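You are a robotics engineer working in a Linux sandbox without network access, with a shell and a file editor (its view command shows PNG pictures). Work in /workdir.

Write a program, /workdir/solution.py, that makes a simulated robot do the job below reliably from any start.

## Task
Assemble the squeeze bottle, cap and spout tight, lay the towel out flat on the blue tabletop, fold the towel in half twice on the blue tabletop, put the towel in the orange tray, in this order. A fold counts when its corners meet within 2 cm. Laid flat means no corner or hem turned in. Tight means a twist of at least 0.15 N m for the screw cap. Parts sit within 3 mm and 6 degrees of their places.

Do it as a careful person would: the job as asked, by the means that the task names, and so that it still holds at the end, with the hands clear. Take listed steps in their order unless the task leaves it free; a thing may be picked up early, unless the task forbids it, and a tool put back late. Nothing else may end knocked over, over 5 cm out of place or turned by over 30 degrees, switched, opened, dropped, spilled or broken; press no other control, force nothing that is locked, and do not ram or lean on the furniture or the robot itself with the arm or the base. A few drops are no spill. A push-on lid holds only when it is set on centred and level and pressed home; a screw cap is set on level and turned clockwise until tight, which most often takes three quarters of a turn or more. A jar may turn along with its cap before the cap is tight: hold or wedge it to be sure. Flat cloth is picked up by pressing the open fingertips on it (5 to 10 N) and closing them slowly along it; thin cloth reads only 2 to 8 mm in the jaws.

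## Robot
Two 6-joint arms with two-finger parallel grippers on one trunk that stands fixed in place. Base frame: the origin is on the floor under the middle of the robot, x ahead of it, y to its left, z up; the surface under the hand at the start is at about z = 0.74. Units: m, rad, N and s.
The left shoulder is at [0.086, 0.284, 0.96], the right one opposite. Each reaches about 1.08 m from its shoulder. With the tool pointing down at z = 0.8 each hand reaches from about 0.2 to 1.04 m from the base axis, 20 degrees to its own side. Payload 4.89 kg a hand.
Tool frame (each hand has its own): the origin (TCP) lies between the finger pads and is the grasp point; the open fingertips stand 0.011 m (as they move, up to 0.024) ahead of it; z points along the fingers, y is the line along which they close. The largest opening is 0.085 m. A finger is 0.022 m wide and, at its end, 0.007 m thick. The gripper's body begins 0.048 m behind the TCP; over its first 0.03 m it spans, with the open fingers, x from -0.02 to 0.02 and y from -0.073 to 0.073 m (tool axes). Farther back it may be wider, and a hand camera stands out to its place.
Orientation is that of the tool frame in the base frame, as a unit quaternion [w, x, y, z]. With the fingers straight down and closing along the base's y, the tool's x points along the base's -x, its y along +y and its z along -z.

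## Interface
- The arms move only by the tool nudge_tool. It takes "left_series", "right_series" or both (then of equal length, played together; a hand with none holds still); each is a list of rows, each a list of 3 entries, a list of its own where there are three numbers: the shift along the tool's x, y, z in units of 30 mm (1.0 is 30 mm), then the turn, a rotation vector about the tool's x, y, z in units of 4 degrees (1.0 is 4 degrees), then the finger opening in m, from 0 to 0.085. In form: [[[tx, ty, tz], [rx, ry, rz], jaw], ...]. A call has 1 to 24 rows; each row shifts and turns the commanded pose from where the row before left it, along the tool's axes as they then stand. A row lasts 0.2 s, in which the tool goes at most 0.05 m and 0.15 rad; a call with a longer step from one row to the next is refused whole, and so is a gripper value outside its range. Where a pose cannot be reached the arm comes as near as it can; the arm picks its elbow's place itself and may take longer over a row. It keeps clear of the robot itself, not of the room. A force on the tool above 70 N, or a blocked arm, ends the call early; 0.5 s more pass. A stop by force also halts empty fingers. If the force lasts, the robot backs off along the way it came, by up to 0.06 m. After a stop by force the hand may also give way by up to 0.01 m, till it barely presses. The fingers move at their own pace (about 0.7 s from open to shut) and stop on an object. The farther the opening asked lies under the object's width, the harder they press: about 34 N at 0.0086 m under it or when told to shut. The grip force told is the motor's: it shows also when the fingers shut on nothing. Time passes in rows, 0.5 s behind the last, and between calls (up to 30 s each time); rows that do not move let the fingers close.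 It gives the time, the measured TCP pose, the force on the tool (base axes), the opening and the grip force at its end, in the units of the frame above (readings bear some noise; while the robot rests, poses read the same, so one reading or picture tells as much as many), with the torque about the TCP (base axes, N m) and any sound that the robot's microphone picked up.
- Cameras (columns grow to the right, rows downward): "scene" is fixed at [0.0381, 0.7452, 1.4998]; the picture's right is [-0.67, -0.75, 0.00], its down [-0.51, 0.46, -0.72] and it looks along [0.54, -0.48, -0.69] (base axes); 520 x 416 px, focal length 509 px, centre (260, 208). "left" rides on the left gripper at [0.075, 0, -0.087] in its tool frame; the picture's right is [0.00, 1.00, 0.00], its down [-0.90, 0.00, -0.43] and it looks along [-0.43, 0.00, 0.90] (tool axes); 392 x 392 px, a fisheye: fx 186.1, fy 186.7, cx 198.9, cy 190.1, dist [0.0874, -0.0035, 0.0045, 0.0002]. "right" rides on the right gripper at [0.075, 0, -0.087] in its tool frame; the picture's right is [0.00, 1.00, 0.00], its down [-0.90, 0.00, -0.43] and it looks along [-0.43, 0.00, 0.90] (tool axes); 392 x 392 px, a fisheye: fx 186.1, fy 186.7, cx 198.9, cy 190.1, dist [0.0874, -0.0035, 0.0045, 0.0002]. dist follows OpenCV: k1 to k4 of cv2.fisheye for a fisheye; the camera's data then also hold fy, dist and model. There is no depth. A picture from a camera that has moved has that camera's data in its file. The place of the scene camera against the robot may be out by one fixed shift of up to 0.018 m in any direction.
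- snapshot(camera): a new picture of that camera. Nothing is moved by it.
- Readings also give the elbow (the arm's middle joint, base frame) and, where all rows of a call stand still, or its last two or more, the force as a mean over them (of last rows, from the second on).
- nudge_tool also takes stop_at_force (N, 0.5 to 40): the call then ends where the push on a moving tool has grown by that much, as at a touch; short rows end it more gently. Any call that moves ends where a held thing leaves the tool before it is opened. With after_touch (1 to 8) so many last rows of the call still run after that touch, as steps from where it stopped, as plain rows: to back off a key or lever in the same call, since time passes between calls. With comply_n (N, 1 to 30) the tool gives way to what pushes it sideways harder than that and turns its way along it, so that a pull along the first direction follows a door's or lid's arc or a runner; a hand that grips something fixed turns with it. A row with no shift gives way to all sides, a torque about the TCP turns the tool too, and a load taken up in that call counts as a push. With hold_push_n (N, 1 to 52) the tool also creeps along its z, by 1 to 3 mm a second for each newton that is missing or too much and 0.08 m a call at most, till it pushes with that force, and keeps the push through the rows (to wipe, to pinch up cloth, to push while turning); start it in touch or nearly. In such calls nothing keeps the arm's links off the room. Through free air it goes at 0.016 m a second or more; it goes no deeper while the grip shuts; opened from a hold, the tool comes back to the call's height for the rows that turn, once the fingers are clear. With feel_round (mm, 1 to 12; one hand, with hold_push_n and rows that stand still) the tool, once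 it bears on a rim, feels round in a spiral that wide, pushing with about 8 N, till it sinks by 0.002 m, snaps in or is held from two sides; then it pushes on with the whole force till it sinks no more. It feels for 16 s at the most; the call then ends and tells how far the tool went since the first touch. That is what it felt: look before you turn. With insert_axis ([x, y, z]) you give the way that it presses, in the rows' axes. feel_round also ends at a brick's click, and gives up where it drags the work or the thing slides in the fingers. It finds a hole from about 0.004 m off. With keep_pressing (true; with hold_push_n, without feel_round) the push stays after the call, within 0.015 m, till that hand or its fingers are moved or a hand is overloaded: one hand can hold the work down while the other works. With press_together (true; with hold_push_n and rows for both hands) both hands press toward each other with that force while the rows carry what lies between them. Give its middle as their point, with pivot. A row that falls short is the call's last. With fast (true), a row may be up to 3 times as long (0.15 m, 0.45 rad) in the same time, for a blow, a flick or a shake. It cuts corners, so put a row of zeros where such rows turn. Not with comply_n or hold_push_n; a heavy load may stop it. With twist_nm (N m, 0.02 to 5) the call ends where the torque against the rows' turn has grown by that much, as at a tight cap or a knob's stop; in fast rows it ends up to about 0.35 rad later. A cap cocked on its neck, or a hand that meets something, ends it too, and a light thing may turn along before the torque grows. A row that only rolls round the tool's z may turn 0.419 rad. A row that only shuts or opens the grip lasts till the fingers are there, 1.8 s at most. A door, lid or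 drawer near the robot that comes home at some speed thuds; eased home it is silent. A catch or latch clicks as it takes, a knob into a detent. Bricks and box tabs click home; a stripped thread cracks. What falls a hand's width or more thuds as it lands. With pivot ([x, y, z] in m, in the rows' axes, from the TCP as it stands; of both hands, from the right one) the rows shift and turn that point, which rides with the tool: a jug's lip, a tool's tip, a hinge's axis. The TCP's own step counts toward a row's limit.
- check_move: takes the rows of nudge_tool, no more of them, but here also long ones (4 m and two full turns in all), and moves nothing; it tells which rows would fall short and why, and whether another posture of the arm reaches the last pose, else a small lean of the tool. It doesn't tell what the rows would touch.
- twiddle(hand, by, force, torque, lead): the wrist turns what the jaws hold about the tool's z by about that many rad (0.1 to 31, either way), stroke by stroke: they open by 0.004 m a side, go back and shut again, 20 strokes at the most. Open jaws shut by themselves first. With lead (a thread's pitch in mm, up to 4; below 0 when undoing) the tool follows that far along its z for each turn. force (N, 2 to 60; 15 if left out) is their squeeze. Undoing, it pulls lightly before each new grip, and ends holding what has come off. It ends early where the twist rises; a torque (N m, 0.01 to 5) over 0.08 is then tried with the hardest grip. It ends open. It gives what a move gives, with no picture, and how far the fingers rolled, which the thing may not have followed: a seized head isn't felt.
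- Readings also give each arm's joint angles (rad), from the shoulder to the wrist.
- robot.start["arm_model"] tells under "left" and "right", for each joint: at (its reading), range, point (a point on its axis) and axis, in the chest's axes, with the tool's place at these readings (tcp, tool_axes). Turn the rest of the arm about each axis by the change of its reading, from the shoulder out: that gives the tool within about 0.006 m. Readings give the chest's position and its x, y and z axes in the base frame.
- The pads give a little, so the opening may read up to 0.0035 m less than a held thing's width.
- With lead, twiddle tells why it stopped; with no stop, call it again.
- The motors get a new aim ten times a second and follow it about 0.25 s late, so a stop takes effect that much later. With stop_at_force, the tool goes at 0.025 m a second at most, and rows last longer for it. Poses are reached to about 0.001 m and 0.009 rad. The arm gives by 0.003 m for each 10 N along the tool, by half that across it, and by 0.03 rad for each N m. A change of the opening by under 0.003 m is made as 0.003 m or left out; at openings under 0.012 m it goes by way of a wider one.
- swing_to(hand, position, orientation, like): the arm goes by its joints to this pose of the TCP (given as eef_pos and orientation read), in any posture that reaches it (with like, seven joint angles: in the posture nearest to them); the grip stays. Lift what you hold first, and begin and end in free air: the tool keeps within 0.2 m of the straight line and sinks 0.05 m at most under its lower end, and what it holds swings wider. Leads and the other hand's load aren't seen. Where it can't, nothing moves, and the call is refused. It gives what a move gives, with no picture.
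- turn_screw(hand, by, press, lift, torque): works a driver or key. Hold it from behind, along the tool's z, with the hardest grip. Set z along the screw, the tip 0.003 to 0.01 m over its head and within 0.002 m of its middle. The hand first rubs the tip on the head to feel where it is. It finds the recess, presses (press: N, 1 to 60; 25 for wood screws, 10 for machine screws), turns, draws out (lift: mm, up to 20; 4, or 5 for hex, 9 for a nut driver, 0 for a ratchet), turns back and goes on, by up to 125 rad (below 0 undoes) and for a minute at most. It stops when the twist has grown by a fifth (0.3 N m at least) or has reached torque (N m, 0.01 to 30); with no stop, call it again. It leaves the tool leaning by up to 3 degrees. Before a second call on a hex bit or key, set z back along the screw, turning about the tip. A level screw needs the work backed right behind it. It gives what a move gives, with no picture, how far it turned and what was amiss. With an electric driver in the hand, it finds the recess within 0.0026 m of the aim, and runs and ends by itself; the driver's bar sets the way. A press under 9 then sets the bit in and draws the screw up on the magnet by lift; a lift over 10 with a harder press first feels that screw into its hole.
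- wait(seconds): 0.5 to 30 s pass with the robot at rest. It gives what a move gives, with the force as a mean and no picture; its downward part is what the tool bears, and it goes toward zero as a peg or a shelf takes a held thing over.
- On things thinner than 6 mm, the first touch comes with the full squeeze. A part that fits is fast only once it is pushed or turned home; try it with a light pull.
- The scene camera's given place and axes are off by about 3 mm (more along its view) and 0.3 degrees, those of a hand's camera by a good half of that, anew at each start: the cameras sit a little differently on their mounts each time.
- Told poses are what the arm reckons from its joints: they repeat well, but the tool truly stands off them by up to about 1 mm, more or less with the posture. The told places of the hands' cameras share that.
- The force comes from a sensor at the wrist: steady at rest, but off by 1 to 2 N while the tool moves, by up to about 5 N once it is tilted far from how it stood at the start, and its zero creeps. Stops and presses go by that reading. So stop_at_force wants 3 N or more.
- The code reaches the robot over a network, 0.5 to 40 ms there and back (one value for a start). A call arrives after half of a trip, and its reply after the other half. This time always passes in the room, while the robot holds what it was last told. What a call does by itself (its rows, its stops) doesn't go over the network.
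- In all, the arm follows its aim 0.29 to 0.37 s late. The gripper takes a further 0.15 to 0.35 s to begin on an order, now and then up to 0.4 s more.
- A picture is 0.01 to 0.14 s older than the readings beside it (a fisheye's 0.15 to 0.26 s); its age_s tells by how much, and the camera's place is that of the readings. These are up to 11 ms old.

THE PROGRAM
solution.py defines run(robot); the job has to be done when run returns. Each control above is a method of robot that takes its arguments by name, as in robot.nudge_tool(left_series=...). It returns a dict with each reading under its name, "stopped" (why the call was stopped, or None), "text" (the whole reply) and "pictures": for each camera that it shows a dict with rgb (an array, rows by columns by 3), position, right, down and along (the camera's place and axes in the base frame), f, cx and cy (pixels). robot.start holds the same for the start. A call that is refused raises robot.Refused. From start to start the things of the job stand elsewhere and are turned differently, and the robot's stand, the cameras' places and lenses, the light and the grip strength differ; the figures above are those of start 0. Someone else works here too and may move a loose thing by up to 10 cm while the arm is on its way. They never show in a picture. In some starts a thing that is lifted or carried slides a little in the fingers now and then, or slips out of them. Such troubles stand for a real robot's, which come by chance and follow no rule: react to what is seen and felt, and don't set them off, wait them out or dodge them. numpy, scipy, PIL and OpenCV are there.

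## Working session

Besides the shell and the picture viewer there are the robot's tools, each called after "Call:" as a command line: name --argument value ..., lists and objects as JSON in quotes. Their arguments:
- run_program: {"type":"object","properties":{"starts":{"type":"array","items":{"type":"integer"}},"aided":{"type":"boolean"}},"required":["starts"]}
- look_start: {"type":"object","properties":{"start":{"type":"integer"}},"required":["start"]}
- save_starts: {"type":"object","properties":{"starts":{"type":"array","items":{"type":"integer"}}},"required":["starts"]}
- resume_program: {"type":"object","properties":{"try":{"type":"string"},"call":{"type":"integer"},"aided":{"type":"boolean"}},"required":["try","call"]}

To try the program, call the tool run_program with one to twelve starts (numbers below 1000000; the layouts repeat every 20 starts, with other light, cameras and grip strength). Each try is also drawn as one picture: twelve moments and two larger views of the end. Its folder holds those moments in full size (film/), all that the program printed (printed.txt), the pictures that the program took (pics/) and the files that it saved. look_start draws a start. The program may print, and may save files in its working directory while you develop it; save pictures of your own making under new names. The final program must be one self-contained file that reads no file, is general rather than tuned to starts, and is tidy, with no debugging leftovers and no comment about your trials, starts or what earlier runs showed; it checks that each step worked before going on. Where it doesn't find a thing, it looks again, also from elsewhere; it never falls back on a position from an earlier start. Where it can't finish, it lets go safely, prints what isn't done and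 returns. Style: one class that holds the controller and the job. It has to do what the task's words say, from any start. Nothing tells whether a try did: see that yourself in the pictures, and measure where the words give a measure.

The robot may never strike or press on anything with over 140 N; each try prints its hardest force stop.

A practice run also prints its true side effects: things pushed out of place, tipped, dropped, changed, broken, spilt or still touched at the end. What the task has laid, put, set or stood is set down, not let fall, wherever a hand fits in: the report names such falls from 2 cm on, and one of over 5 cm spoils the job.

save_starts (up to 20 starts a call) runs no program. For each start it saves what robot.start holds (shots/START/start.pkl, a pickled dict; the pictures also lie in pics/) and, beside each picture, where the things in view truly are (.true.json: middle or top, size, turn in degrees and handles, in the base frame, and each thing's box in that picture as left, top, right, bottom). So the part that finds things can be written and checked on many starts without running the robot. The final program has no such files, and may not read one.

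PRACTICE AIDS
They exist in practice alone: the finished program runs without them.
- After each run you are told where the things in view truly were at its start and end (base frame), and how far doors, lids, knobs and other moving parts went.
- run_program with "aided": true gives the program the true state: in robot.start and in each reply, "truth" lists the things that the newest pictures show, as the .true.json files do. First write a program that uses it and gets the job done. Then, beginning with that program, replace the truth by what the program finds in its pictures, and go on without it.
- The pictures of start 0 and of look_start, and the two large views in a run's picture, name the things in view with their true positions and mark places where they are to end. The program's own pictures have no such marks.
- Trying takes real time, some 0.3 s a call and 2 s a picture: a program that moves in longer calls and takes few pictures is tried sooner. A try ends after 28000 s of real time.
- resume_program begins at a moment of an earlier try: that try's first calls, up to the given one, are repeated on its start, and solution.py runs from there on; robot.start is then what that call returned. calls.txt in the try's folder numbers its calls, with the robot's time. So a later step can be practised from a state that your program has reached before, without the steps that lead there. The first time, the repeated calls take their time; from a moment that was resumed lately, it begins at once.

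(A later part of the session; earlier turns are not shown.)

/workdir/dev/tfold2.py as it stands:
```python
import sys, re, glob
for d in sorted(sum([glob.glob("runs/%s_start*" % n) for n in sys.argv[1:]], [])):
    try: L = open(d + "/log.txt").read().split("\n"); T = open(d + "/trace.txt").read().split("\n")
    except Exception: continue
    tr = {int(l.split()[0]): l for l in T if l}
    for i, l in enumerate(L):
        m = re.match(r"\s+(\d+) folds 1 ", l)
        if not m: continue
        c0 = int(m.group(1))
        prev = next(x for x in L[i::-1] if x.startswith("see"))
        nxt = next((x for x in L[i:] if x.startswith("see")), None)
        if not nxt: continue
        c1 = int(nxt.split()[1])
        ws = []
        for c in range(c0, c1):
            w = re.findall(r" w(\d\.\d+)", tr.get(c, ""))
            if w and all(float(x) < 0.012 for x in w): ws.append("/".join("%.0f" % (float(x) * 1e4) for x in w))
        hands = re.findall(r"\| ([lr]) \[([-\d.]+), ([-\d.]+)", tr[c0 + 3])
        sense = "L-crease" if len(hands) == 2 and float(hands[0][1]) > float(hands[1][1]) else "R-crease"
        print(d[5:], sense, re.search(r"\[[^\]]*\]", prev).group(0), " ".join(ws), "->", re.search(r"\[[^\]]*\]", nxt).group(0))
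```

Call:
run_program --starts '[341,342,344,345,347,351,356,359,352,346,353,357]' --aided true

```text
start 341: the program ran to its end; ended at 1076 s after 390 calls; force stops 0; side effects: none; picture: runs/060_start341/film.png
truly, at the start (base frame, m): squeeze bottle middle [0.709, 0.279, 0.804], turned -47.0 degrees; dip tube middle [0.813, 0.19, 0.806], turned -91.0 degrees; screw cap middle [0.541, 0.322, 0.752], turned -48.0 degrees; spout middle [0.808, 0.135, 0.806], turned -91.0 degrees; towel middle [0.66, -0.019, 0.758], its own corners [[0.591, -0.079, 0.741], [0.664, -0.137, 0.741], [0.642, 0.078, 0.741], [0.619, 0.098, 0.741]], 26% lying open; blue tabletop top [0.77, -0.05, 0.74], turned 90.0 degrees; tray top [0.66, -0.415, 0.744], turned -90.0 degrees; orange tray middle [0.66, -0.415, 0.757], turned -90.0 degrees; dip tube holder middle [0.813, 0.166, 0.765], turned -91.0 degrees
truly, at the end (base frame, m): squeeze bottle middle [0.662, 0.336, 0.804], turned -51.0 degrees; screw cap middle [0.662, 0.336, 0.867], turned -62.0 degrees; spout middle [0.669, 0.333, 0.896], turned -27.0 degrees; towel middle [0.655, -0.423, 0.747], its own corners [[0.553, -0.503, 0.749], [0.554, -0.501, 0.745], [0.555, -0.5, 0.758], [0.553, -0.5, 0.75]], 26% lying open; blue tabletop top [0.77, -0.05, 0.74], turned 90.0 degrees; tray top [0.66, -0.415, 0.744], turned -90.0 degrees; orange tray middle [0.66, -0.415, 0.757], turned -90.0 degrees; stoppers carton middle [0.92, -0.5, 0.767], turned -84.0 degrees; washed medium beaker middle [1.028, -0.4, 0.787], turned -77.0 degrees; ph strips carton middle [0.89, -0.65, 0.755], turned -87.0 degrees; washed large beaker middle [1.04, -0.51, 0.796], turned -66.0 degrees; washed medium beaker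 middle [1.04, -0.31, 0.787], turned -88.0 degrees; washed small beaker middle [1.028, -0.22, 0.776], turned -99.0 degrees
The job is done.

start 342: the program ran to its end; ended at 583 s after 235 calls; force stops 0; side effects: none; picture: runs/060_start342/film.png
truly, at the start (base frame, m): squeeze bottle middle [0.644, 0.335, 0.804], turned -56.0 degrees; dip tube middle [0.761, 0.293, 0.806], turned -125.0 degrees; screw cap middle [0.47, 0.34, 0.752], turned -121.0 degrees; spout middle [0.727, 0.251, 0.806], turned -125.0 degrees; towel middle [0.616, 0.037, 0.759], its own corners [[0.534, 0.012, 0.741], [0.553, -0.058, 0.752], [0.684, 0.139, 0.741], [0.577, 0.173, 0.741]], 29% lying open; blue tabletop top [0.72, 0.0, 0.74], turned 90.0 degrees; tray top [0.61, -0.365, 0.744], turned -90.0 degrees; dip tube holder middle [0.747, 0.273, 0.765], turned -125.0 degrees; lens tissues carton middle [0.84, 0.59, 0.757], turned -93.0 degrees
truly, at the end (base frame, m): squeeze bottle middle [0.574, 0.407, 0.804], turned -69.0 degrees; screw cap middle [0.574, 0.407, 0.867], turned 113.0 degrees; spout middle [0.583, 0.407, 0.896], turned 0.0 degrees; towel middle [0.6, -0.374, 0.747], its own corners [[0.502, -0.455, 0.745], [0.501, -0.453, 0.746], [0.5, -0.454, 0.75], [0.5, -0.454, 0.751]], 26% lying open; blue tabletop top [0.72, 0.0, 0.74], turned 90.0 degrees; tray top [0.61, -0.365, 0.744], turned -90.0 degrees; orange tray middle [0.61, -0.365, 0.757], turned -90.0 degrees; stoppers carton middle [0.87, -0.45, 0.767], turned -84.0 degrees; washed medium beaker middle [0.978, -0.35, 0.787], turned -77.0 degrees; ph strips carton middle [0.84, -0.6, 0.755], turned -87.0 degrees; washed large beaker middle [0.99, -0.46, 0.796], turned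 -66.0 degrees; washed medium beaker middle [0.99, -0.26, 0.787], turned -88.0 degrees; washed small beaker middle [0.978, -0.17, 0.776], turned -99.0 degrees
The job is done.

start 344: the program ran to its end; ended at 1408 s after 554 calls; force stops 0; side effects: none; picture: runs/060_start344/film.png
truly, at the start (base frame, m): squeeze bottle middle [0.379, 0.202, 0.804], turned -117.0 degrees; dip tube middle [0.682, 0.395, 0.806], turned -114.0 degrees; screw cap middle [0.503, 0.467, 0.752], turned -27.0 degrees; spout middle [0.657, 0.347, 0.806], turned -114.0 degrees; towel middle [0.626, 0.058, 0.757], its own corners [[0.571, -0.016, 0.741], [0.641, -0.055, 0.749], [0.626, 0.189, 0.741], [0.561, 0.201, 0.741]], 26% lying open; blue tabletop top [0.67, 0.05, 0.74], turned 90.0 degrees; tray top [0.56, -0.315, 0.744], turned -90.0 degrees; dip tube holder middle [0.673, 0.373, 0.765], turned -114.0 degrees; orange tray middle [0.56, -0.315, 0.757], turned -90.0 degrees
truly, at the end (base frame, m): squeeze bottle middle [0.384, 0.439, 0.804], turned -112.0 degrees; screw cap middle [0.384, 0.439, 0.867], turned 12.0 degrees; spout middle [0.389, 0.432, 0.896], turned -56.0 degrees; towel middle [0.469, 0.04, 0.742], its own corners [[0.395, 0.258, 0.743], [0.394, 0.258, 0.741], [0.398, -0.178, 0.741], [0.398, -0.175, 0.743]], 51% lying open; blue tabletop top [0.67, 0.05, 0.74], turned 90.0 degrees; tray top [0.56, -0.315, 0.744], turned -90.0 degrees; squeeze bottle leaflet middle [0.871, 0.215, 0.873], turned -88.0 degrees; dip tube holder middle [0.673, 0.373, 0.765], turned -114.0 degrees; orange tray middle [0.56, -0.315, 0.757], turned -90.0 degrees

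start 345: the program ran to its end; ended at 1501 s after 533 calls; force stops 0; side effects: none; picture: runs/060_start345/film.png
truly, at the start (base frame, m): squeeze bottle middle [0.573, 0.496, 0.804], turned -69.0 degrees; dip tube middle [0.697, 0.352, 0.806], turned -124.0 degrees; screw cap middle [0.459, 0.248, 0.752], turned -114.0 degrees; spout middle [0.663, 0.309, 0.806], turned -124.0 degrees; towel middle [0.618, 0.1, 0.757], its own corners [[0.553, 0.05, 0.741], [0.592, -0.015, 0.741], [0.666, 0.214, 0.741], [0.573, 0.239, 0.741]], 30% lying open; blue tabletop top [0.67, 0.05, 0.74], turned 90.0 degrees; tray top [0.56, -0.315, 0.744], turned -90.0 degrees; orange tray middle [0.56, -0.315, 0.757], turned -90.0 degrees; dip tube holder middle [0.684, 0.332, 0.765], turned -124.0 degrees
truly, at the end (base frame, m): squeeze bottle middle [0.47, 0.437, 0.804], turned -68.0 degrees; screw cap middle [0.47, 0.437, 0.867], turned -142.0 degrees; spout middle [0.478, 0.437, 0.896], turned -3.0 degrees; towel middle [0.519, -0.032, 0.753], its own corners [[0.558, -0.104, 0.744], [0.538, -0.147, 0.752], [0.461, -0.087, 0.741], [0.567, -0.008, 0.741]], 25% lying open; blue tabletop top [0.67, 0.05, 0.74], turned 90.0 degrees; tray top [0.56, -0.315, 0.744], turned -90.0 degrees; dip tube holder middle [0.684, 0.332, 0.765], turned -124.0 degrees; orange tray middle [0.56, -0.315, 0.757], turned -90.0 degrees

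start 347: the program ran to its end; ended at 1407 s after 558 calls; force stops 0; side effects: none; picture: runs/060_start347/film.png
truly, at the start (base frame, m): squeeze bottle middle [0.511, 0.254, 0.804], turned -60.0 degrees; dip tube middle [0.602, 0.369, 0.806], turned -80.0 degrees; screw cap middle [0.508, 0.405, 0.752], turned -54.0 degrees; spout middle [0.608, 0.315, 0.806], turned -80.0 degrees; towel middle [0.502, 0.027, 0.758], its own corners [[0.456, -0.05, 0.741], [0.541, -0.086, 0.743], [0.49, 0.156, 0.741], [0.396, 0.106, 0.741]], 29% lying open; blue tabletop top [0.67, 0.0, 0.74], turned 90.0 degrees; tray top [0.56, -0.365, 0.744], turned -90.0 degrees; dip tube holder middle [0.606, 0.346, 0.765], turned -80.0 degrees; lens tissues carton middle [0.79, 0.59, 0.757], turned -93.0 degrees; wash powder carton middle [0.93, 0.6, 0.82], turned -96.0 degrees; squeeze bottle leaflet middle [0.842, 0.21, 0.873], turned -90.0 degrees
truly, at the end (base frame, m): squeeze bottle middle [0.381, 0.39, 0.804], turned -60.0 degrees; screw cap middle [0.381, 0.39, 0.867], turned -25.0 degrees; spout middle [0.374, 0.394, 0.896], turned 146.0 degrees; towel middle [0.469, -0.018, 0.742], its own corners [[0.395, -0.237, 0.741], [0.397, -0.234, 0.743], [0.397, 0.2, 0.743], [0.395, 0.2, 0.741]], 51% lying open; blue tabletop top [0.67, 0.0, 0.74], turned 90.0 degrees; tray top [0.56, -0.365, 0.744], turned -90.0 degrees; dip tube holder middle [0.607, 0.346, 0.765], turned -79.0 degrees; squeeze bottle leaflet middle [0.842, 0.21, 0.873], turned -90.0 degrees; orange tray middle [0.56, -0.365, 0.757], turned -90.0 degrees

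start 351: the program ran to its end; ended at 1455 s after 540 calls; force stops 6, the hardest at 116 N; side effects: none; picture: runs/060_start351/film.png
truly, at the start (base frame, m): squeeze bottle middle [0.563, 0.45, 0.804], turned 16.0 degrees; dip tube middle [0.825, 0.409, 0.806], turned -76.0 degrees; screw cap middle [0.699, 0.416, 0.752], turned -53.0 degrees; spout middle [0.835, 0.355, 0.806], turned -76.0 degrees; towel middle [0.66, 0.14, 0.759], its own corners [[0.598, 0.081, 0.741], [0.662, 0.02, 0.753], [0.663, 0.249, 0.741], [0.582, 0.251, 0.741]], 23% lying open; blue tabletop top [0.77, 0.1, 0.74], turned 90.0 degrees; tray top [0.66, -0.265, 0.744], turned -90.0 degrees; orange tray middle [0.66, -0.265, 0.757], turned -90.0 degrees; dip tube holder middle [0.831, 0.385, 0.765], turned -76.0 degrees
truly, at the end (base frame, m): squeeze bottle middle [0.54, 0.488, 0.804], turned 11.0 degrees; screw cap middle [0.54, 0.488, 0.867], turned -109.0 degrees; spout middle [0.548, 0.487, 0.896], turned -2.0 degrees; towel middle [0.542, 0.07, 0.751], its own corners [[0.653, 0.231, 0.741], [0.523, 0.227, 0.741], [0.381, -0.013, 0.701], [0.503, 0.024, 0.741]], 49% lying open; blue tabletop top [0.77, 0.1, 0.74], turned 90.0 degrees; tray top [0.66, -0.265, 0.744], turned -90.0 degrees; dip tube holder middle [0.831, 0.385, 0.765], turned -76.0 degrees; orange tray middle [0.66, -0.265, 0.757], turned -90.0 degrees

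start 356: the program ran to its end; ended at 1221 s after 450 calls; force stops 0; side effects: none; picture: runs/060_start356/film.png
truly, at the start (base frame, m): squeeze bottle middle [0.542, 0.478, 0.804], turned 86.0 degrees; dip tube middle [0.705, 0.334, 0.806], turned -99.0 degrees; screw cap middle [0.521, 0.327, 0.752], turned 121.0 degrees; spout middle [0.693, 0.281, 0.806], turned -99.0 degrees; towel middle [0.616, 0.048, 0.759], its own corners [[0.533, 0.008, 0.741], [0.573, -0.058, 0.741], [0.649, 0.158, 0.741], [0.578, 0.179, 0.741]], 27% lying open; blue tabletop top [0.67, 0.05, 0.74], turned 90.0 degrees; tray top [0.56, -0.315, 0.744], turned -90.0 degrees; dip tube holder middle [0.701, 0.311, 0.765], turned -99.0 degrees
truly, at the end (base frame, m): squeeze bottle middle [0.542, 0.479, 0.804], turned 87.0 degrees; screw cap middle [0.542, 0.479, 0.867], turned 100.0 degrees; spout middle [0.55, 0.479, 0.896], turned 0.0 degrees; towel middle [0.554, -0.314, 0.748], its own corners [[0.448, -0.242, 0.751], [0.452, -0.245, 0.764], [0.449, -0.241, 0.745], [0.449, -0.241, 0.75]], 26% lying open; blue tabletop top [0.67, 0.05, 0.74], turned 90.0 degrees; tray top [0.56, -0.315, 0.744], turned -90.0 degrees; orange tray middle [0.56, -0.315, 0.757], turned -90.0 degrees; stoppers carton middle [0.82, -0.4, 0.767], turned -84.0 degrees; washed medium beaker middle [0.928, -0.3, 0.787], turned -77.0 degrees; ph strips carton middle [0.79, -0.55, 0.755], turned -87.0 degrees; washed large beaker middle [0.94, -0.41, 0.796], turned -66.0 degrees; washed medium beaker middle [0.94, -0.21, 0.787], turned -88.0 degrees; washed small beaker middle [0.928, -0.12, 0.776], turned -99.0 degrees
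The job is done.

start 359: the program ran to its end; ended at 1281 s after 461 calls; force stops 0; side effects: none; picture: runs/060_start359/film.png
truly, at the start (base frame, m): squeeze bottle middle [0.539, 0.102, 0.804], turned -130.0 degrees; dip tube middle [0.756, 0.256, 0.806], turned -60.0 degrees; screw cap middle [0.916, 0.267, 0.752], turned -115.0 degrees; spout middle [0.78, 0.207, 0.806], turned -60.0 degrees; towel middle [0.704, -0.059, 0.757], its own corners [[0.633, -0.117, 0.741], [0.701, -0.177, 0.741], [0.711, 0.067, 0.741], [0.67, 0.088, 0.741]], 26% lying open; blue tabletop top [0.82, -0.1, 0.74], turned 90.0 degrees; tray top [0.71, -0.465, 0.744], turned -90.0 degrees; dip tube holder middle [0.769, 0.235, 0.765], turned -60.0 degrees
truly, at the end (base frame, m): squeeze bottle middle [0.618, 0.289, 0.804], turned -130.0 degrees; screw cap middle [0.618, 0.289, 0.867], turned -121.0 degrees; spout middle [0.626, 0.289, 0.896], turned 1.0 degrees; towel middle [0.705, -0.467, 0.747], its own corners [[0.601, -0.54, 0.745], [0.6, -0.538, 0.746], [0.6, -0.54, 0.749], [0.602, -0.539, 0.751]], 26% lying open; blue tabletop top [0.82, -0.1, 0.74], turned 90.0 degrees; tray top [0.71, -0.465, 0.744], turned -90.0 degrees; orange tray middle [0.71, -0.465, 0.757], turned -90.0 degrees; stoppers carton middle [0.97, -0.55, 0.767], turned -84.0 degrees; washed medium beaker middle [1.078, -0.45, 0.787], turned -77.0 degrees; ph strips carton middle [0.94, -0.7, 0.755], turned -87.0 degrees; washed large beaker middle [1.09, -0.56, 0.796], turned -66.0 degrees; washed medium beaker middle [1.09, -0.36, 0.787], turned -88.0 degrees; washed small beaker middle [1.078, -0.27, 0.776], turned -99.0 degrees
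The job is done.

start 352: the program ran to its end; ended at 1408 s after 505 calls; force stops 0; side effects: none; picture: runs/060_start352/film.png
truly, at the start (base frame, m): squeeze bottle middle [0.69, 0.318, 0.804], turned -126.0 degrees; dip tube middle [0.871, 0.258, 0.806], turned -72.0 degrees; screw cap middle [0.824, 0.367, 0.752], turned -108.0 degrees; spout middle [0.884, 0.205, 0.806], turned -72.0 degrees; towel middle [0.685, 0.089, 0.757], its own corners [[0.644, 0.021, 0.741], [0.694, -0.031, 0.743], [0.704, 0.226, 0.741], [0.571, 0.205, 0.741]], 30% lying open; blue tabletop top [0.82, 0.0, 0.74], turned 90.0 degrees; tray top [0.71, -0.365, 0.744], turned -90.0 degrees; dip tube holder middle [0.879, 0.235, 0.765], turned -72.0 degrees
truly, at the end (base frame, m): squeeze bottle middle [0.617, 0.388, 0.804], turned -125.0 degrees; screw cap middle [0.617, 0.388, 0.867], turned -140.0 degrees; spout middle [0.625, 0.388, 0.896], turned -1.0 degrees; towel middle [0.637, -0.034, 0.741], its own corners [[0.789, -0.252, 0.742], [0.477, -0.236, 0.758], [0.489, 0.19, 0.741], [0.797, 0.17, 0.741]], 100% lying open; blue tabletop top [0.82, 0.0, 0.74], turned 90.0 degrees; tray top [0.71, -0.365, 0.744], turned -90.0 degrees; dip tube holder middle [0.879, 0.235, 0.765], turned -72.0 degrees; squeeze bottle leaflet middle [1.06, 0.18, 0.873], turned -90.0 degrees; orange tray middle [0.71, -0.365, 0.757], turned -90.0 degrees

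start 346: the program ran to its end; ended at 997 s after 384 calls; force stops 0; side effects: none; picture: runs/060_start346/film.png
truly, at the start (base frame, m): squeeze bottle middle [0.474, 0.227, 0.804], turned 119.0 degrees; dip tube middle [0.753, 0.202, 0.806], turned -101.0 degrees; screw cap middle [0.584, 0.212, 0.752], turned -165.0 degrees; spout middle [0.738, 0.15, 0.806], turned -101.0 degrees; towel middle [0.701, -0.038, 0.757], its own corners [[0.656, -0.115, 0.741], [0.723, -0.16, 0.741], [0.671, 0.067, 0.741], [0.623, 0.131, 0.741]], 30% lying open; blue tabletop top [0.72, -0.1, 0.74], turned 90.0 degrees; tray top [0.61, -0.465, 0.744], turned -90.0 degrees; orange tray middle [0.61, -0.465, 0.757], turned -90.0 degrees; washed small beaker middle [0.978, -0.27, 0.776], turned -99.0 degrees; dip tube holder middle [0.748, 0.179, 0.765], turned -101.0 degrees; washed medium beaker middle [0.99, -0.36, 0.787], turned -88.0 degrees; washed small beaker middle [0.99, -0.2, 0.776], turned -110.0 degrees; stoppers carton middle [0.87, -0.55, 0.767], turned -84.0 degrees; washed medium beaker middle [0.978, -0.45, 0.787], turned -77.0 degrees
truly, at the end (base frame, m): squeeze bottle middle [0.521, 0.32, 0.804], turned 113.0 degrees; screw cap middle [0.521, 0.32, 0.867], turned 136.0 degrees; spout middle [0.529, 0.32, 0.895], turned 1.0 degrees; towel middle [0.599, -0.465, 0.747], its own corners [[0.494, -0.535, 0.75], [0.493, -0.537, 0.748], [0.496, -0.538, 0.747], [0.496, -0.537, 0.745]], 26% lying open; blue tabletop top [0.72, -0.1, 0.74], turned 90.0 degrees; tray top [0.61, -0.465, 0.744], turned -90.0 degrees; orange tray middle [0.61, -0.465, 0.757], turned -90.0 degrees; stoppers carton middle [0.87, -0.55, 0.767], turned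 -84.0 degrees; washed medium beaker middle [0.978, -0.45, 0.787], turned -77.0 degrees; ph strips carton middle [0.84, -0.7, 0.755], turned -87.0 degrees; washed large beaker middle [0.99, -0.56, 0.796], turned -66.0 degrees; washed medium beaker middle [0.99, -0.36, 0.787], turned -88.0 degrees; washed small beaker middle [0.978, -0.27, 0.776], turned -99.0 degrees
The job is done.

start 353: the program ran to its end; ended at 1058 s after 393 calls; force stops 0; side effects: none; picture: runs/060_start353/film.png
truly, at the start (base frame, m): squeeze bottle middle [0.606, 0.296, 0.804], turned 128.0 degrees; dip tube middle [0.806, 0.298, 0.806], turned -103.0 degrees; screw cap middle [0.717, 0.259, 0.752], turned 17.0 degrees; spout middle [0.79, 0.246, 0.806], turned -103.0 degrees; towel middle [0.679, 0.034, 0.758], its own corners [[0.578, 0.003, 0.741], [0.64, -0.066, 0.741], [0.734, 0.152, 0.741], [0.671, 0.176, 0.741]], 26% lying open; blue tabletop top [0.77, -0.05, 0.74], turned 90.0 degrees; tray top [0.66, -0.415, 0.744], turned -90.0 degrees; orange tray middle [0.66, -0.415, 0.757], turned -90.0 degrees; dip tube holder middle [0.8, 0.275, 0.765], turned -103.0 degrees
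truly, at the end (base frame, m): squeeze bottle middle [0.568, 0.336, 0.804], turned 130.0 degrees; screw cap middle [0.568, 0.336, 0.867], turned -65.0 degrees; spout middle [0.576, 0.335, 0.896], turned -10.0 degrees; towel middle [0.652, -0.418, 0.747], its own corners [[0.549, -0.492, 0.747], [0.548, -0.493, 0.745], [0.559, -0.497, 0.752], [0.547, -0.491, 0.753]], 26% lying open; blue tabletop top [0.77, -0.05, 0.74], turned 90.0 degrees; tray top [0.66, -0.415, 0.744], turned -90.0 degrees; orange tray middle [0.66, -0.415, 0.757], turned -90.0 degrees; stoppers carton middle [0.92, -0.5, 0.767], turned -84.0 degrees; washed medium beaker middle [1.028, -0.4, 0.787], turned -77.0 degrees; ph strips carton middle [0.89, -0.65, 0.755], turned -87.0 degrees; washed large beaker middle [1.04, -0.51, 0.796], turned -66.0 degrees; washed medium beaker middle [1.04, -0.31, 0.787], turned -88.0 degrees; washed small beaker middle [1.028, -0.22, 0.776], turned -99.0 degrees
The job is done.

start 357: the program ran to its end; ended at 1437 s after 506 calls; force stops 0; side effects: none; picture: runs/060_start357/film.png
truly, at the start (base frame, m): squeeze bottle middle [0.403, 0.158, 0.804], turned -83.0 degrees; dip tube middle [0.749, 0.197, 0.806], turned -86.0 degrees; screw cap middle [0.536, 0.298, 0.752], turned -101.0 degrees; spout middle [0.749, 0.142, 0.806], turned -86.0 degrees; towel middle [0.577, -0.051, 0.756], its own corners [[0.505, -0.088, 0.741], [0.537, -0.158, 0.746], [0.626, 0.06, 0.741], [0.597, 0.1, 0.741]], 26% lying open; blue tabletop top [0.67, -0.1, 0.74], turned 90.0 degrees; tray top [0.56, -0.465, 0.744], turned -90.0 degrees; dip tube holder middle [0.751, 0.173, 0.765], turned -86.0 degrees; squeeze bottle leaflet middle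 [0.907, 0.15, 0.873], turned -90.0 degrees; orange tray middle [0.56, -0.465, 0.757], turned -90.0 degrees; lens tissues carton middle [0.79, 0.49, 0.757], turned -93.0 degrees; washed medium beaker middle [0.94, -0.36, 0.787], turned -88.0 degrees; washed small beaker middle [0.928, -0.27, 0.776], turned -99.0 degrees; stoppers carton middle [0.82, -0.55, 0.767], turned -84.0 degrees; washed medium beaker middle [0.928, -0.45, 0.787], turned -77.0 degrees
truly, at the end (base frame, m): squeeze bottle middle [0.449, 0.39, 0.804], turned -91.0 degrees; screw cap middle [0.449, 0.39, 0.867], turned -127.0 degrees; spout middle [0.457, 0.39, 0.896], turned 0.0 degrees; towel middle [0.516, -0.121, 0.745], its own corners [[0.555, -0.29, 0.75], [0.34, -0.298, 0.743], [0.388, 0.032, 0.741], [0.582, 0.053, 0.745]], 70% lying open; blue tabletop top [0.67, -0.1, 0.74], turned 90.0 degrees; tray top [0.56, -0.465, 0.744], turned -90.0 degrees; dip tube holder middle [0.751, 0.173, 0.765], turned -86.0 degrees; orange tray middle [0.56, -0.465, 0.757], turned -90.0 degrees
```

```bash
cd /workdir && cat dev/fsum.sh && sh dev/fsum.sh 060 | cut -c1-200 | head -230
```

```text
#!/bin/bash
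# one compact block a start: bottle mishaps, then one line a look at the towel
for d in runs/$1_start${2:-*}; do echo "== ${d##*start}"; sed '/^BOTTLE/,$d' $d/log.txt | grep -E 'mishap|lying|feel|False|EXC' | cut -c1-130; sed -n '/^BOTTLE/,$p' $d/log.txt | grep -vE '^ *(locate|mount|survey)|tilt' | sed -E 's/np.float64//g; s/\[0\.[67][0-9]*, 0\.[67][0-9]*, 0\.[67][0-9]*, 0\.[67][0-9]*\]//; s/^ +[0-9]* ?//; s/folds None.*/-/; s/0\.00([0-9]+)/.\1/g; s/pinched /p/; s/ None//; s/\[.guarded.*//; s/ \[\] */ /; s/^(BOTTLE [0-9]+ [0-9.]+).*/\1/; s/ \[\[.*\]\]$//; s/hang /h/; s/slack (-?0\.[0-9]{0,3})[0-9]*/s\1/; s/, /,/g; s/True/T/g; s/False/F/g' | tr '\n' ';' | sed 's/;see /\n/g' | cut -c1-200; echo; done
== 341
   72 mishap the cap is not fairly in the fingers
BOTTLE 147 298.8
149 t 303 0.26 0.809 [93,30] ;-;h-1 F;p[.31,.39];s0.079
163 t 350 0.68 0.771 ;-;h1 F;p[.25,.2];s0.023
178 t 401 0.89 0.771 ;-;h-1 T;p[.25,.2];slack .08
191 t 446 0.85 0.746 ;-;slide
202 t 470 1.0 0.746 ;-;iron
214 t 497 1.0 0.746 ;folds 0 0.3255 0.446 0.9721 .93;p[.25,.25]
226 t 538 0.52 0.747 [1,4] ;folds 1 0.1656 0.449 0.9573 .86;sense 1;p[.31,.28];p[.31,.25];p[.31,0.0591];mishap stopped in row 4 (right hand): the held thing left the tool; the commanded pose is now th
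246 t 663 0.19 0.773 [38,52,14,55,17,3];-;h1 F;p[.2,.64];s0.105
262 t 715 0.32 0.766 [68,24,49] ;-;h1 F;p[.25,.2];s0.074
276 t 756 0.71 0.766 ;-;h-1 F;p[.25,.25];slack .86
288 t 794 0.97 0.755 ;-;h1 T;p[.25,.2];slack .2
301 t 841 0.9 0.769 ;-;h-1 T;p[.2,.25];slack -.21
316 t 882 0.84 0.755 ;-;slide
327 t 905 1.0 0.758 ;-;iron
341 t 935 1.0 0.754 ;folds 0 0.3245 0.4481 0.9711 .59;p[.25,.25]
353 t 972 0.51 0.756 [17,5] ;folds 1 0.1646 0.45 0.9653 .66;sense 1;p[.39,.45]
369 t 1022 0.26 0.754 [4,8,11,3,6,7];folds 2 0.2287 0.1634 0.9787 .77;scooped .64;lifted .39
388 t 1074 0.26 0.758 [5,10,13,3,5,8];folds 2 0.2251 0.164 0.9873 .7;END 1075.5 [T,T,T,T];

== 342
BOTTLE 122 255.9
124 t 260 0.29 0.804 [73] ;-;h-1 F;p[.27,.21];s0.045
136 t 300 0.82 0.771 ;-;h1 T;p[.23,.23];slack -.12
149 t 341 0.9 0.768 ;-;h-1 T;p[.23,.21];slack -.08
162 t 394 0.84 0.745 ;-;slide
171 t 414 1.0 0.745 ;-;iron
185 t 443 1.0 0.745 ;folds 0 0.3236 0.448 0.9806 .82;p[.23,.23]
197 t 483 0.51 0.749 [3,5] ;folds 1 0.1655 0.451 0.9658 .82;sense 1;p[.32,.44]
212 t 530 0.27 0.759 [3,6,5,12,14,11];folds 2 0.2302 0.1721 0.9516 0.0112;scooped .4;lifted .36
233 t 582 0.26 0.761 [2,5,4,6,5,1];folds 2 0.2279 0.1642 0.9865 .73;END 583.3 [T,T,T,T];

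== 344
   109 mishap stopped in row 12 (left hand): the held thing left the tool; the commanded pose is now the measured one
 lying 141 spout [0.6357, 0.2272] -84 base 0.0 score 0.6396 ([0.644, 0.226, 0.745], 90)
 lying 161 spout [0.6357, 0.2282] -85 base 0.0 score 0.6411 ([0.644, 0.226, 0.745], 90)
 lying 176 spout [0.5951, 0.5593] -123 base 0.0 score 0.6594 ([0.599, 0.553, 0.745], 90)
BOTTLE 209 419.5
211 t 423 0.22 0.798 [81,60] ;-;h-1 F;p[.19,.38];s0.035
224 t 468 0.74 0.772 ;-;h1 F;p[.26,.58];slack .28
237 t 512 0.93 0.764 ;-;h-1 T;p[.26,.26];slack -.06
250 t 547 0.87 0.746 ;-;slide
259 t 568 0.99 0.745 ;-;iron
273 t 596 0.99 0.747 ;folds 0 0.3219 0.4418 0.9736 0.0105;p[.26,.26]
285 t 633 0.5 0.755 [17,4] ;folds 1 0.1676 0.4509 0.9426 0.0121;sense -1;p[.38,.32]
300 t 685 0.31 0.763 [83,76,40,44] ;-;h1 F;p[.19,.38];s0.113
316 t 728 0.53 0.767 ;-;h-1 F;p[.26,.26];s0.088
328 t 762 0.59 0.769 ;-;h1 F;p[.26,.19];s0.067
341 t 798 0.72 0.769 ;-;h-1 F;mishap stopped in row 12 (left hand): the held thing left the tool; the commanded pose is now the measured one
349 t 819 0.73 0.77 ;-;h-1 F;p[.26,.35];s0.036
363 t 859 0.8 0.775 ;-;h1 F right;p[.32,.26];s0.070
376 t 904 0.88 0.772 ;-;h-1 T;p[.26,.26];slack -.3
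389 t 946 0.9 0.749 ;-;h-1 T;p[.19,.26];slack .26
404 t 982 0.87 0.748 ;-;slide
413 t 1003 0.99 0.749 ;-;iron
425 t 1029 0.99 0.749 ;folds 0 0.3229 0.4451 0.977 0.0104;p[.26,.38]
437 t 1070 0.51 0.75 [4,5] ;folds 1 0.1642 0.4481 0.9655 .82;sense -1;p[.32,.38]
452 t 1121 0.33 0.768 [99,91,24,74] ;-;h-1 F;p[.19,.26];s0.108
467 t 1160 0.54 0.78 ;-;h1 F;p[.26,.26];s0.056
480 t 1205 0.76 0.769 ;-;h-1 F;p[.26,.26];s0.023
492 t 1240 0.84 0.771 ;-;h1 T;p[.26,.26];slack -.05
505 t 1286 0.91 0.768 ;-;h-1 T;p[.26,.26];slack .1
518 t 1322 0.87 0.75 ;-;slide
527 t 1343 1.0 0.75 ;-;iron
541 t 1371 1.0 0.748 ;folds 0 0.3197 0.4491 0.9764 0.0113;p[.26,.26]
553 t 1408 0.51 0.748 [2,4] ;EXC <run_path>.Stop: cap ;

== 345
BOTTLE 123 263.9
125 t 268 0.3 0.806 [76,96] ;-;h-1 F;p[.24,.6];s0.031
138 t 317 0.79 0.766 ;-;h1 T;p[.24,.15];slack -.13
151 t 356 0.97 0.752 ;-;iron
163 t 383 0.97 0.748 ;folds 0 0.3204 0.4485 0.9743 .84;p[.33,.24]
177 t 425 0.51 0.747 [3,4] ;folds 1 0.1666 0.449 0.964 .85;sense -1;p[.27,.39];p[.36,.39]
195 t 487 0.27 0.764 [7,20,25,17,21,6];-;h1 F;p[.24,.24];s0.106
211 t 532 0.57 0.77 ;-;h-1 F;p[.24,.24];s0.039
223 t 569 0.85 0.771 ;-;h1 T;p[.27,.33];slack -.22
238 t 618 0.94 0.758 ;-;h-1 T;p[.24,.24];slack -.35
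251 t 655 0.85 0.751 ;-;h1 T;p[.24,.33];slack -.5
264 t 702 0.9 0.771 ;-;h-1 T;p[.24,.24];slack -.51
277 t 745 0.91 0.752 ;-;h-1 T;p[.24,.24];slack -.21
290 t 784 0.87 0.746 ;-;slide
299 t 805 1.0 0.755 ;-;iron
311 t 832 1.0 0.753 ;folds 0 0.325 0.4511 0.9715 .98;p[.24,.27]
323 t 873 0.51 0.759 [5,15] ;folds 1 0.1665 0.4553 0.9585 0.011;sense -1;p[.45,.36]
338 t 921 0.28 0.765 [83,82,3,83,17,14];-;h1 F;p[.24,.27];s0.104
353 t 967 0.62 0.775 ;-;h-1 F;p[.24,.51];s0.069
367 t 1016 0.77 0.778 ;-;h1 F;p[.24,.63];s0.012
381 t 1063 0.91 0.761 ;-;h-1 T;p[.27,.75];mishap stopped in row 4 (right hand): the held thing left the tool; the commanded pose is now the measured one
395 t 1105 0.3 0.782 [65] ;-;h-1 F right;p[.24,.36];s0.088
408 t 1146 0.71 0.771 ;-;h1 F;p[.24,.24];slack .08
422 t 1188 0.89 0.767 ;-;h-1 T;p[.24,.24];slack .02
435 t 1231 0.9 0.762 ;-;h-1 T;p[.51,.24];slack -.71
450 t 1273 0.84 0.753 ;-;slide
459 t 1294 1.0 0.752 ;-;iron
471 t 1321 1.0 0.751 ;folds 0 0.3273 0.4487 0.9703 0.0119;p[.27,.27]
483 t 1361 0.52 0.759 [2,8] ;folds 1 0.1655 0.4537 0.9607 0.0156;sense -1;p[.33,.33]
498 t 1407 0.26 0.768 [3,13,11,13,12,5];folds 2 0.231 0.167 0.9687 .91;scooped .99;lifted .96
519 t 1462 0.27 0.786 [52,48,82,80] ;-;p[.27]
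532 t 1501 0.25 0.792 [48,99,98,96] ;EXC <run_path>.Stop: cap ;

== 346
BOTTLE 122 254.6
124 t 258 0.3 0.804 [81,80] 
126 t 260 0.3 0.804 [81,80] ;-;h-1 F;p[.24,.68];s0.050
140 t 306 0.57 0.786 [66] ;-;h1 F;p[.24,.2];s0.085
154 t 345 0.64 0.77 ;-;h-1 F;p[.24,.4];s0.068
168 t 386 0.73 0.773 ;-;h1 F right;p[.24,.2];s0.011
181 t 433 0.88 0.767 ;-;h-1 T;p[.24,.24];slack -.52
196 t 479 0.86 0.749 ;-;slide
205 t 499 1.0 0.749 ;-;iron
219 t 528 1.0 0.747 ;folds 0 0.3278 0.4545 0.9772 0.0106;p[.24,.24]
233 t 567 0.51 0.747 [4,4] ;folds 1 0.1675 0.4568 0.9698 .85;sense 1;p[.32,.28];p[.32,.32]
251 t 629 0.29 0.771 [80,78,3,71,9,7];-;h1 F;p[.8,.24];s0.104
266 t 677 0.31 0.779 [68,73,35] ;-;h-1 F;p[.24,.24];s0.111
281 t 719 0.54 0.787 [61] ;-;h1 F;p[.16,.24];slack -.76
297 t 772 0.79 0.766 ;-;h-1 T;p[.24,.24];slack -.33
310 t 807 0.84 0.751 ;-;slide
319 t 828 0.98 0.751 ;-;iron
331 t 854 0.97 0.751 ;folds 0 0.3264 0.4561 0.9788 0.0118;p[.32,.2]
345 t 895 0.51 0.754 [4,13] ;folds 1 0.169 0.458 0.9559 0.011;sense 1;p[.32,.36]
361 t 943 0.26 0.754 [4,4,4,6,6,2];folds 2 0.2351 0.1681 0.9667 0.0101;scooped .4;lifted .36
382 t 996 0.26 0.759 [3,5,3,6,4,2];folds 2 0.2323 0.1685 0.9785 .85;END 997.2 [T,T,T,T];

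== 347
   104 mishap stopped in row 11 (left hand): the held thing left the tool; the commanded pose is now the measured one
 lying 134 spout [0.5528, 0.3352] -44 base 0.0 score 0.6365 ([0.548, 0.327, 0.745], 90)
 lying 152 spout [0.5838, 0.5563] -125 base 0.0 score 0.6725 ([0.574, 0.557, 0.745], 90)
BOTTLE 185 362.2
187 t 367 0.29 0.807 [92] ;-;h-1 F;p[.25,.61];s0.034
202 t 413 0.81 0.764 ;-;h1 F;p[.25,.25];slack .52
215 t 450 0.9 0.768 ;-;h-1 T;p[.25,.25];slack .2
230 t 494 0.85 0.745 ;-;slide
239 t 514 1.0 0.746 ;-;iron
253 t 542 1.0 0.746 ;folds 0 0.3223 0.4461 0.9792 .97;p[.25,.25]
265 t 575 0.51 0.749 [3,3] ;folds 1 0.1656 0.4481 0.9688 0.0101;sense 1;p[.36,.47]
281 t 623 0.29 0.771 [83,83,2,79,5,4];-;h1 F;p[.21,.25];s0.110
296 t 663 0.62 0.771 ;-;h-1 F;p[.47,.25];s0.021
311 t 716 0.87 0.764 ;-;h1 F;p[.25,.84];s0.013
324 t 751 0.93 0.77 ;-;h-1 T;p[.25,.25];slack -.17
339 t 788 0.84 0.745 ;-;h1 T;p[.25,.25];slack -.2
354 t 830 0.91 0.766 ;-;h-1 T;p[.25,.25];slack -.35
367 t 877 0.92 0.756 ;-;h-1 T;p[.25,.25];slack -.06
380 t 911 0.85 0.745 ;-;slide
389 t 931 1.0 0.753 ;-;iron
403 t 959 1.0 0.75 ;folds 0 0.3225 0.4487 0.9803 .88;p[.25,.29]
415 t 998 0.52 0.751 [6,11] ;folds 1 0.166 0.4512 0.957 0.0105;sense 1;p[.25,.47];p[.47,.47]
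433 t 1059 0.26 0.753 [6,5,5,7,6,2];folds 2 0.2306 0.1672 0.9675 0.0109;scooped .76;lifted .4
452 t 1110 0.27 0.764 [20,22,4,23,6,2];-;p[.44]
465 t 1148 0.29 0.774 [42,2] ;-;h1 F;p[.65,.44];s0.123
479 t 1189 0.37 0.786 [73] ;-;h-1 F;p[.47,.25];s0.041
493 t 1230 0.49 0.771 ;-;h1 F;p[.25,.25];slack .64
507 t 1279 0.91 0.767 ;-;h-1 T;p[.21,.25];slack .17
522 t 1320 0.84 0.752 ;-;slide
533 t 1342 0.99 0.754 ;-;iron
545 t 1368 1.0 0.749 ;folds 0 0.3209 0.4521 0.9696 0.0132;p[.32,.25]
557 t 1407 0.51 0.747 [4,3] ;EXC <run_path>.Stop: cap ;

== 351
BOTTLE 124 258.5
126 t 263 0.23 0.806 [89,81] ;-;h-1 F;p[.43,.43];s0.065
138 t 300 0.48 0.789 ;-;h1 F;p[.23,.32];s0.042
151 t 338 0.89 0.761 ;-;h-1 T;p[.23,.23];slack -.1
166 t 374 0.83 0.756 ;-;slide
175 t 395 0.99 0.752 ;-;iron
187 t 421 1.0 0.749 ;folds 0 0.3245 0.4488 0.979 .92;p[.23,.23]
201 t 458 0.51 0.763 [5,2] ;folds 1 0.1653 0.4566 0.9659 0.0118;sense -1;p[.49,.41]
216 t 505 0.27 0.761 [31,28,3,25,6,3];-;h1 F;p[.23,.23];s0.112
231 t 546 0.58 0.767 ;-;h-1 F;p[.2,.61];slack -.92
246 t 593 0.6 0.767 [43] ;-;h1 F;p[.2,0.0];p[.2,.2];s0.020
260 t 636 0.72 0.768 ;-;h-1 T;p[.23,.23];slack -.31
273 t 670 0.85 0.747 ;-;slide
282 t 691 1.0 0.751 ;-;iron
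294 t 717 1.0 0.749 ;folds 0 0.325 0.4488 0.9784 .95;p[.23,.23]
306 t 757 0.52 0.752 [12,3] ;folds 1 0.1669 0.4542 0.9635 0.0105;sense -1;p[.29,.41];p[.35,.35]
324 t 840 0.29 0.767 [65,72,7,7,72,78];-;h-1 F;mishap a pose is out of reach
331 t 856 0.29 0.767 [65,72,7,7,72,78];-;h-1 F;mishap a pose is out of reach
338 t 871 0.29 0.767 [65,72,7,7,72,78];-;h1 F;p[.17,.09];p[.17,.12];s0.047;mishap the towel is not in the fingers
355 t 927 0.27 0.777 [79,60,50] ;-;h-1 F;p[.23,.23];s0.017
368 t 967 0.49 0.777 [20] ;-;h1 F;p[.23,0.0];p[.23,.55];mishap stopped in row 4 (right hand): the held thing left the tool; the commanded pose is now the measured one
384 t 1018 0.22 0.805 [58] ;-;h1 F;p[.75,.2];s0.067
397 t 1060 0.67 0.771 ;-;h-1 F;p[.17,.2];slack .17
411 t 1103 0.94 0.761 ;-;h1 T;p[.23,.2];slack -.62
426 t 1144 0.95 0.762 ;-;h-1 T;p[.23,.23];slack -.28
441 t 1188 0.91 0.758 ;-;h-1 T;p[.23,.23];slack -.28
456 t 1225 0.85 0.752 ;-;slide
465 t 1245 1.0 0.755 ;-;iron
479 t 1274 0.99 0.752 ;folds 0 0.3241 0.4521 0.9726 .98;p[.23,.41]
491 t 1314 0.51 0.753 [8,9] ;folds 1 0.1662 0.4561 0.96 .87;sense -1;p[.43,.41]
507 t 1364 0.33 0.765 [17,31] ;-;h1 F;p[.23,.23];s0.111
522 t 1407 0.57 0.767 ;-;h-1 F;p[.2,0.0];p[.2,0.0];p[.2,0.0];mishap the towel is not in the fingers;mishap stopped in row 3 (left hand): the force on the tool passed its limit at 109 N (the readings a
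539 t 1455 0.49 0.784 ;EXC <run_path>.Stop: cap ;

== 352
   57 mishap stopped in row 20 (left hand): the held thing left the tool; the commanded pose is now the measured one
BOTTLE 140 286.6
142 t 291 0.3 0.8 [72] 
144 t 293 0.3 0.8 [72] ;-;h-1 F;p[0.0,.41];p[.27,.41];s0.026
160 t 349 0.75 0.774 ;-;h1 F;p[.24,.19];s0.038
173 t 395 0.82 0.772 ;-;h-1 F;p[.24,.24];slack .38
185 t 440 0.91 0.769 ;-;h1 T;p[.24,.24];slack -.26
198 t 483 0.91 0.769 ;-;h-1 T;p[.24,.24];slack -.14
211 t 518 0.81 0.747 ;-;slide
220 t 539 1.0 0.745 ;-;iron
234 t 568 1.0 0.746 ;folds 0 0.3216 0.446 0.983 .76;p[.32,.32]
246 t 609 0.52 0.747 [2,4] ;folds 1 0.1643 0.4464 0.9697 .87;sense 1;p[.43,.49]
261 t 658 0.29 0.766 [85,84,2,82,6,4];-;h1 F;p[.35,.27];s0.103
277 t 709 0.59 0.769 ;-;h-1 F;p[0.0,.24];p[.49,.24];s0.052
291 t 755 0.59 0.77 ;-;h1 F;p[.43,.24];s0.095
307 t 796 0.65 0.767 ;-;h-1 F left;p[.35,.24];s0.095
323 t 840 0.59 0.775 ;-;h1 F;p[.41,.24];s0.082
338 t 883 0.66 0.767 ;-;h-1 F;p[.27,.24];s0.054
353 t 928 0.72 0.771 ;-;h-1 F right;p[.19,.16];s0.078
368 t 965 0.66 0.776 ;-;h1 F;p[.11,.35];mishap stopped in row 14 (left hand): the held thing left the tool; the commanded pose is now the measured one
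383 t 1022 0.22 0.805 [36] ;-;h1 F;p[.16,.19];s0.063
398 t 1067 0.6 0.769 ;-;h-1 F;p[.24,.43];s0.065
412 t 1116 0.68 0.772 ;-;h1 F;p[.24,.35];s0.030
425 t 1158 0.86 0.761 ;-;h-1 F left;p[.24,.24];s0.073
438 t 1198 0.67 0.77 ;-;h1 F;p[.41,.24];s0.029
453 t 1250 0.86 0.771 ;-;h-1 T;p[.24,0.0];p[.24,.27];slack .14
467 t 1308 0.89 0.758 ;-;h-1 T;p[.24,0.0];p[.24,.41];slack -.07
481 t 1358 0.81 0.751 ;-;slide
492 t 1382 1.0 0.753 ;-;iron
504 t 1408 1.0 0.758 ;EXC <run_path>.Stop: cap ;

== 353
BOTTLE 118 245.3
120 t 249 0.26 0.8 [93,67] 
```

```bash
cd /workdir
for s in 353 356 357 359; do sh dev/fsum.sh 060 $s | cut -c1-170 | grep -E "==|mishap|folds [12]|lying"; done; python3 dev/tfold2.py 060; tail -12 runs/060_start351/log.txt | cut -c1-400; sed -n '/^522 /,$p' runs/060_start351/trace.txt | cut -c1-420
```

```text
== 353
122 t 251 0.26 0.8 [93,67] ;-;h-1 F;p[.17,.33];s0.016;mishap the towel is not in the fingers
234 t 595 0.52 0.76 [4,3] ;folds 1 0.1652 0.4503 0.9623 0.0116;sense 1;p[.33,.33]
357 t 955 0.52 0.748 [5,3] ;folds 1 0.165 0.453 0.9618 .86;sense 1;p[.36,.73]
372 t 1007 0.26 0.754 [7,5,10,4,9,2];folds 2 0.2282 0.165 0.9774 .82;scooped .76;lifted .4
391 t 1057 0.26 0.765 [2,12,14,6,8,13];folds 2 0.226 0.166 0.9844 0.0108;END 1057.9 [T,T,T,T];
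== 356
189 t 464 0.49 0.748 [3,5] ;folds 1 0.1633 0.4461 0.9698 .79;sense -1;p[.39,.35]
204 t 516 0.27 0.759 [21,13,8,6,17,10];folds 2 0.2343 0.1652 0.9539 0.0136;scooped .51;lifted .43
236 t 602 0.25 0.799 [48,48,11] ;-;h1 F;p[.74,.2];s0.041;mishap stopped in row 9 (left hand): the held thing left the tool; the commanded pose is now the measured one
414 t 1118 0.51 0.752 [12,6] ;folds 1 0.1639 0.45 0.9587 .88;sense -1;p[.43,.35]
429 t 1168 0.25 0.762 [14,9,18,3,14,6];folds 2 0.2276 0.1639 0.9755 .72;scooped .82;lifted .39
448 t 1220 0.26 0.772 [14,6,20,2,15,5];folds 2 0.2236 0.1629 0.9822 .76;END 1220.9 [T,T,T,T];
== 357
208 t 496 0.52 0.747 [4,2] ;folds 1 0.1647 0.4512 0.9679 .94;sense 1;p[.4,.43]
347 t 899 0.51 0.752 [5,5] ;folds 1 0.165 0.45 0.9637 .86;sense 1;p[.36,.25];p[.36,.36]
379 t 1004 0.35 0.773 [42] ;-;h1 F;p[.22,0.0];p[.22,.07];p[.22,0.0];mishap the towel is not in the fingers
454 t 1213 0.52 0.749 [4,3] ;folds 1 0.1651 0.4521 0.9617 .89;sense 1;p[.61,.25];p[.61,.29];p[.61,0.0878];mishap stopped in row 4 (right hand): the held thing left the to
== 359
276 t 738 0.52 0.749 [7,4] ;folds 1 0.1656 0.4501 0.962 .84;sense 1;p[.32,.32];mishap a pose is out of reach
423 t 1175 0.52 0.753 [11,5] ;folds 1 0.1665 0.4483 0.953 .92;sense 1;p[.44,.36];mishap a pose is out of reach
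440 t 1228 0.26 0.754 [6,7,4,8,6,3];folds 2 0.2295 0.1644 0.9752 .89;scooped .64;lifted .36
459 t 1280 0.26 0.759 [2,4,4,6,5,3];folds 2 0.2264 0.1634 0.9817 .71;END 1280.7 [T,T,T,T];
060_start341 L-crease [1, 4] 31/28 25 31/20 31 31 -> [38, 52, 14, 55, 17, 3]
060_start341 L-crease [17, 5] 39/45 39/39 39/39 39/39 39/39 39/39 39/39 -> [4, 8, 11, 3, 6, 7]
060_start342 L-crease [3, 5] 32/44 32/40 32/40 32/40 32/40 32/40 -> [3, 6, 5, 12, 14, 11]
060_start344 R-crease [17, 4] 38/32 29/32 29/32 29/32 29/32 29/32 -> [83, 76, 40, 44]
060_start344 R-crease [4, 5] 32/38 29/38 29/35 29/32 29/32 29/32 -> [99, 91, 24, 74]
060_start345 R-crease [3, 4] 27/39 36 33/39 33/39 33/36 33/36 27/36 27/36 -> [7, 20, 25, 17, 21, 6]
060_start345 R-crease [5, 15] 45/36 39/36 39/36 39/36 39/36 39/36 -> [83, 82, 3, 83, 17, 14]
060_start345 R-crease [2, 8] 33/33 33/33 33/33 33/33 33/33 33/33 -> [3, 13, 11, 13, 12, 5]
060_start346 L-crease [4, 4] 32/28 32 32/32 32/32 32/32 32/32 32/28 32/28 -> [80, 78, 3, 71, 9, 7]
060_start346 L-crease [4, 13] 32/36 32/36 32/36 32/36 32/36 32/36 32/36 -> [4, 4, 4, 6, 6, 2]
060_start347 L-crease [3, 3] 36/47 36/47 36/47 36/44 36/44 36/40 36/40 -> [83, 83, 2, 79, 5, 4]
060_start347 L-crease [6, 11] 25/47 47 36/47 36/47 36/40 36/40 36/40 36/40 -> [6, 5, 5, 7, 6, 2]
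060_start351 R-crease [5, 2] 49/41 43/41 43/35 43/35 43/35 43/35 -> [31, 28, 3, 25, 6, 3]
060_start351 R-crease [12, 3] 29/41 35 29/35 29/35 29/35 29/35 29/35 29/35 -> [65, 72, 7, 7, 72, 78]
060_start351 R-crease [8, 9] 43/41 23/35 23/35 23/35 23/35 23/35 23/35 -> [17, 31]
060_start352 L-crease [2, 4] 43/49 41/49 41/49 41/49 41/43 41/43 -> [85, 84, 2, 82, 6, 4]
060_start353 L-crease [4, 3] 33/33 33/33 33/33 33/33 33/33 33/26 -> [16, 13, 6, 3, 17, 14]
060_start353 L-crease [5, 3] 36/73 36/50 36/43 36/43 36/43 36/43 -> [7, 5, 10, 4, 9, 2]
060_start356 R-crease [3, 5] 39/35 35/31 35/31 35/31 35/31 35/31 -> [21, 13, 8, 6, 17, 10]
060_start356 R-crease [12, 6] 43/35 39/35 39/35 39/35 39/35 39/35 -> [14, 9, 18, 3, 14, 6]
060_start357 L-crease [4, 2] 40/43 36/43 40/43 40/43 40/43 40/40 -> [43, 49, 6, 45, 4, 5]
060_start357 L-crease [5, 5] 36/25 36 36/36 36/36 36/36 36/36 36/32 36/32 -> [13, 14, 7, 5, 10, 9]
060_start357 L-crease [4, 3] 61/25 29 40/115 36 36 -> [46, 65, 21, 67, 23, 3]
060_start359 L-crease [7, 4] 32/32 28/28 28/28 28/28 28/28 28/28 28/28 -> [18, 18, 7, 2, 17, 17]
060_start359 L-crease [11, 5] 44/36 40/36 40/36 40/36 40/36 40/32 40/32 -> [6, 7, 4, 8, 6, 3]
   527 pinched [0.002, 0.0]
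   528 pinched [0.002, 0.0]
   529 pinched [0.002, 0.0]
   529 mishap the towel is not in the fingers
   531 mishap stopped in row 3 (left hand): the force on the tool passed its limit at 109 N (the readings are from after the stop); the commanded pose is now the measured one
   532 mishap stopped in row 3 (left hand): the force on the tool passed its limit at 116 N (the readings are from after the stop); the commanded pose is now the measured one
   533 mishap stopped in row 3 (left hand): the force on the tool passed its limit at 112 N (the readings are from after the stop); the commanded pose is now the measured one
   534 mishap stopped in row 3 (left hand): the force on the tool passed its limit at 80 N (the readings are from after the stop); the commanded pose is now the measured one
   535 mishap stopped in row 3 (left hand): the force on the tool passed its limit at 80 N (the readings are from after the stop); the commanded pose is now the measured one
   536 mishap stopped in row 3 (right hand): the force on the tool passed its limit at 81 N (the readings are from after the stop); the commanded pose is now the measured one
see 539 t 1455 0.49 0.784 [] [0.741, 0.741, 0.701, 0.741]
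EXC <run_path>.Stop: cap ['guarded:1712', 'f:1757', 'run:1548', 'do_towel:1524', 'find_towel:1737']
```

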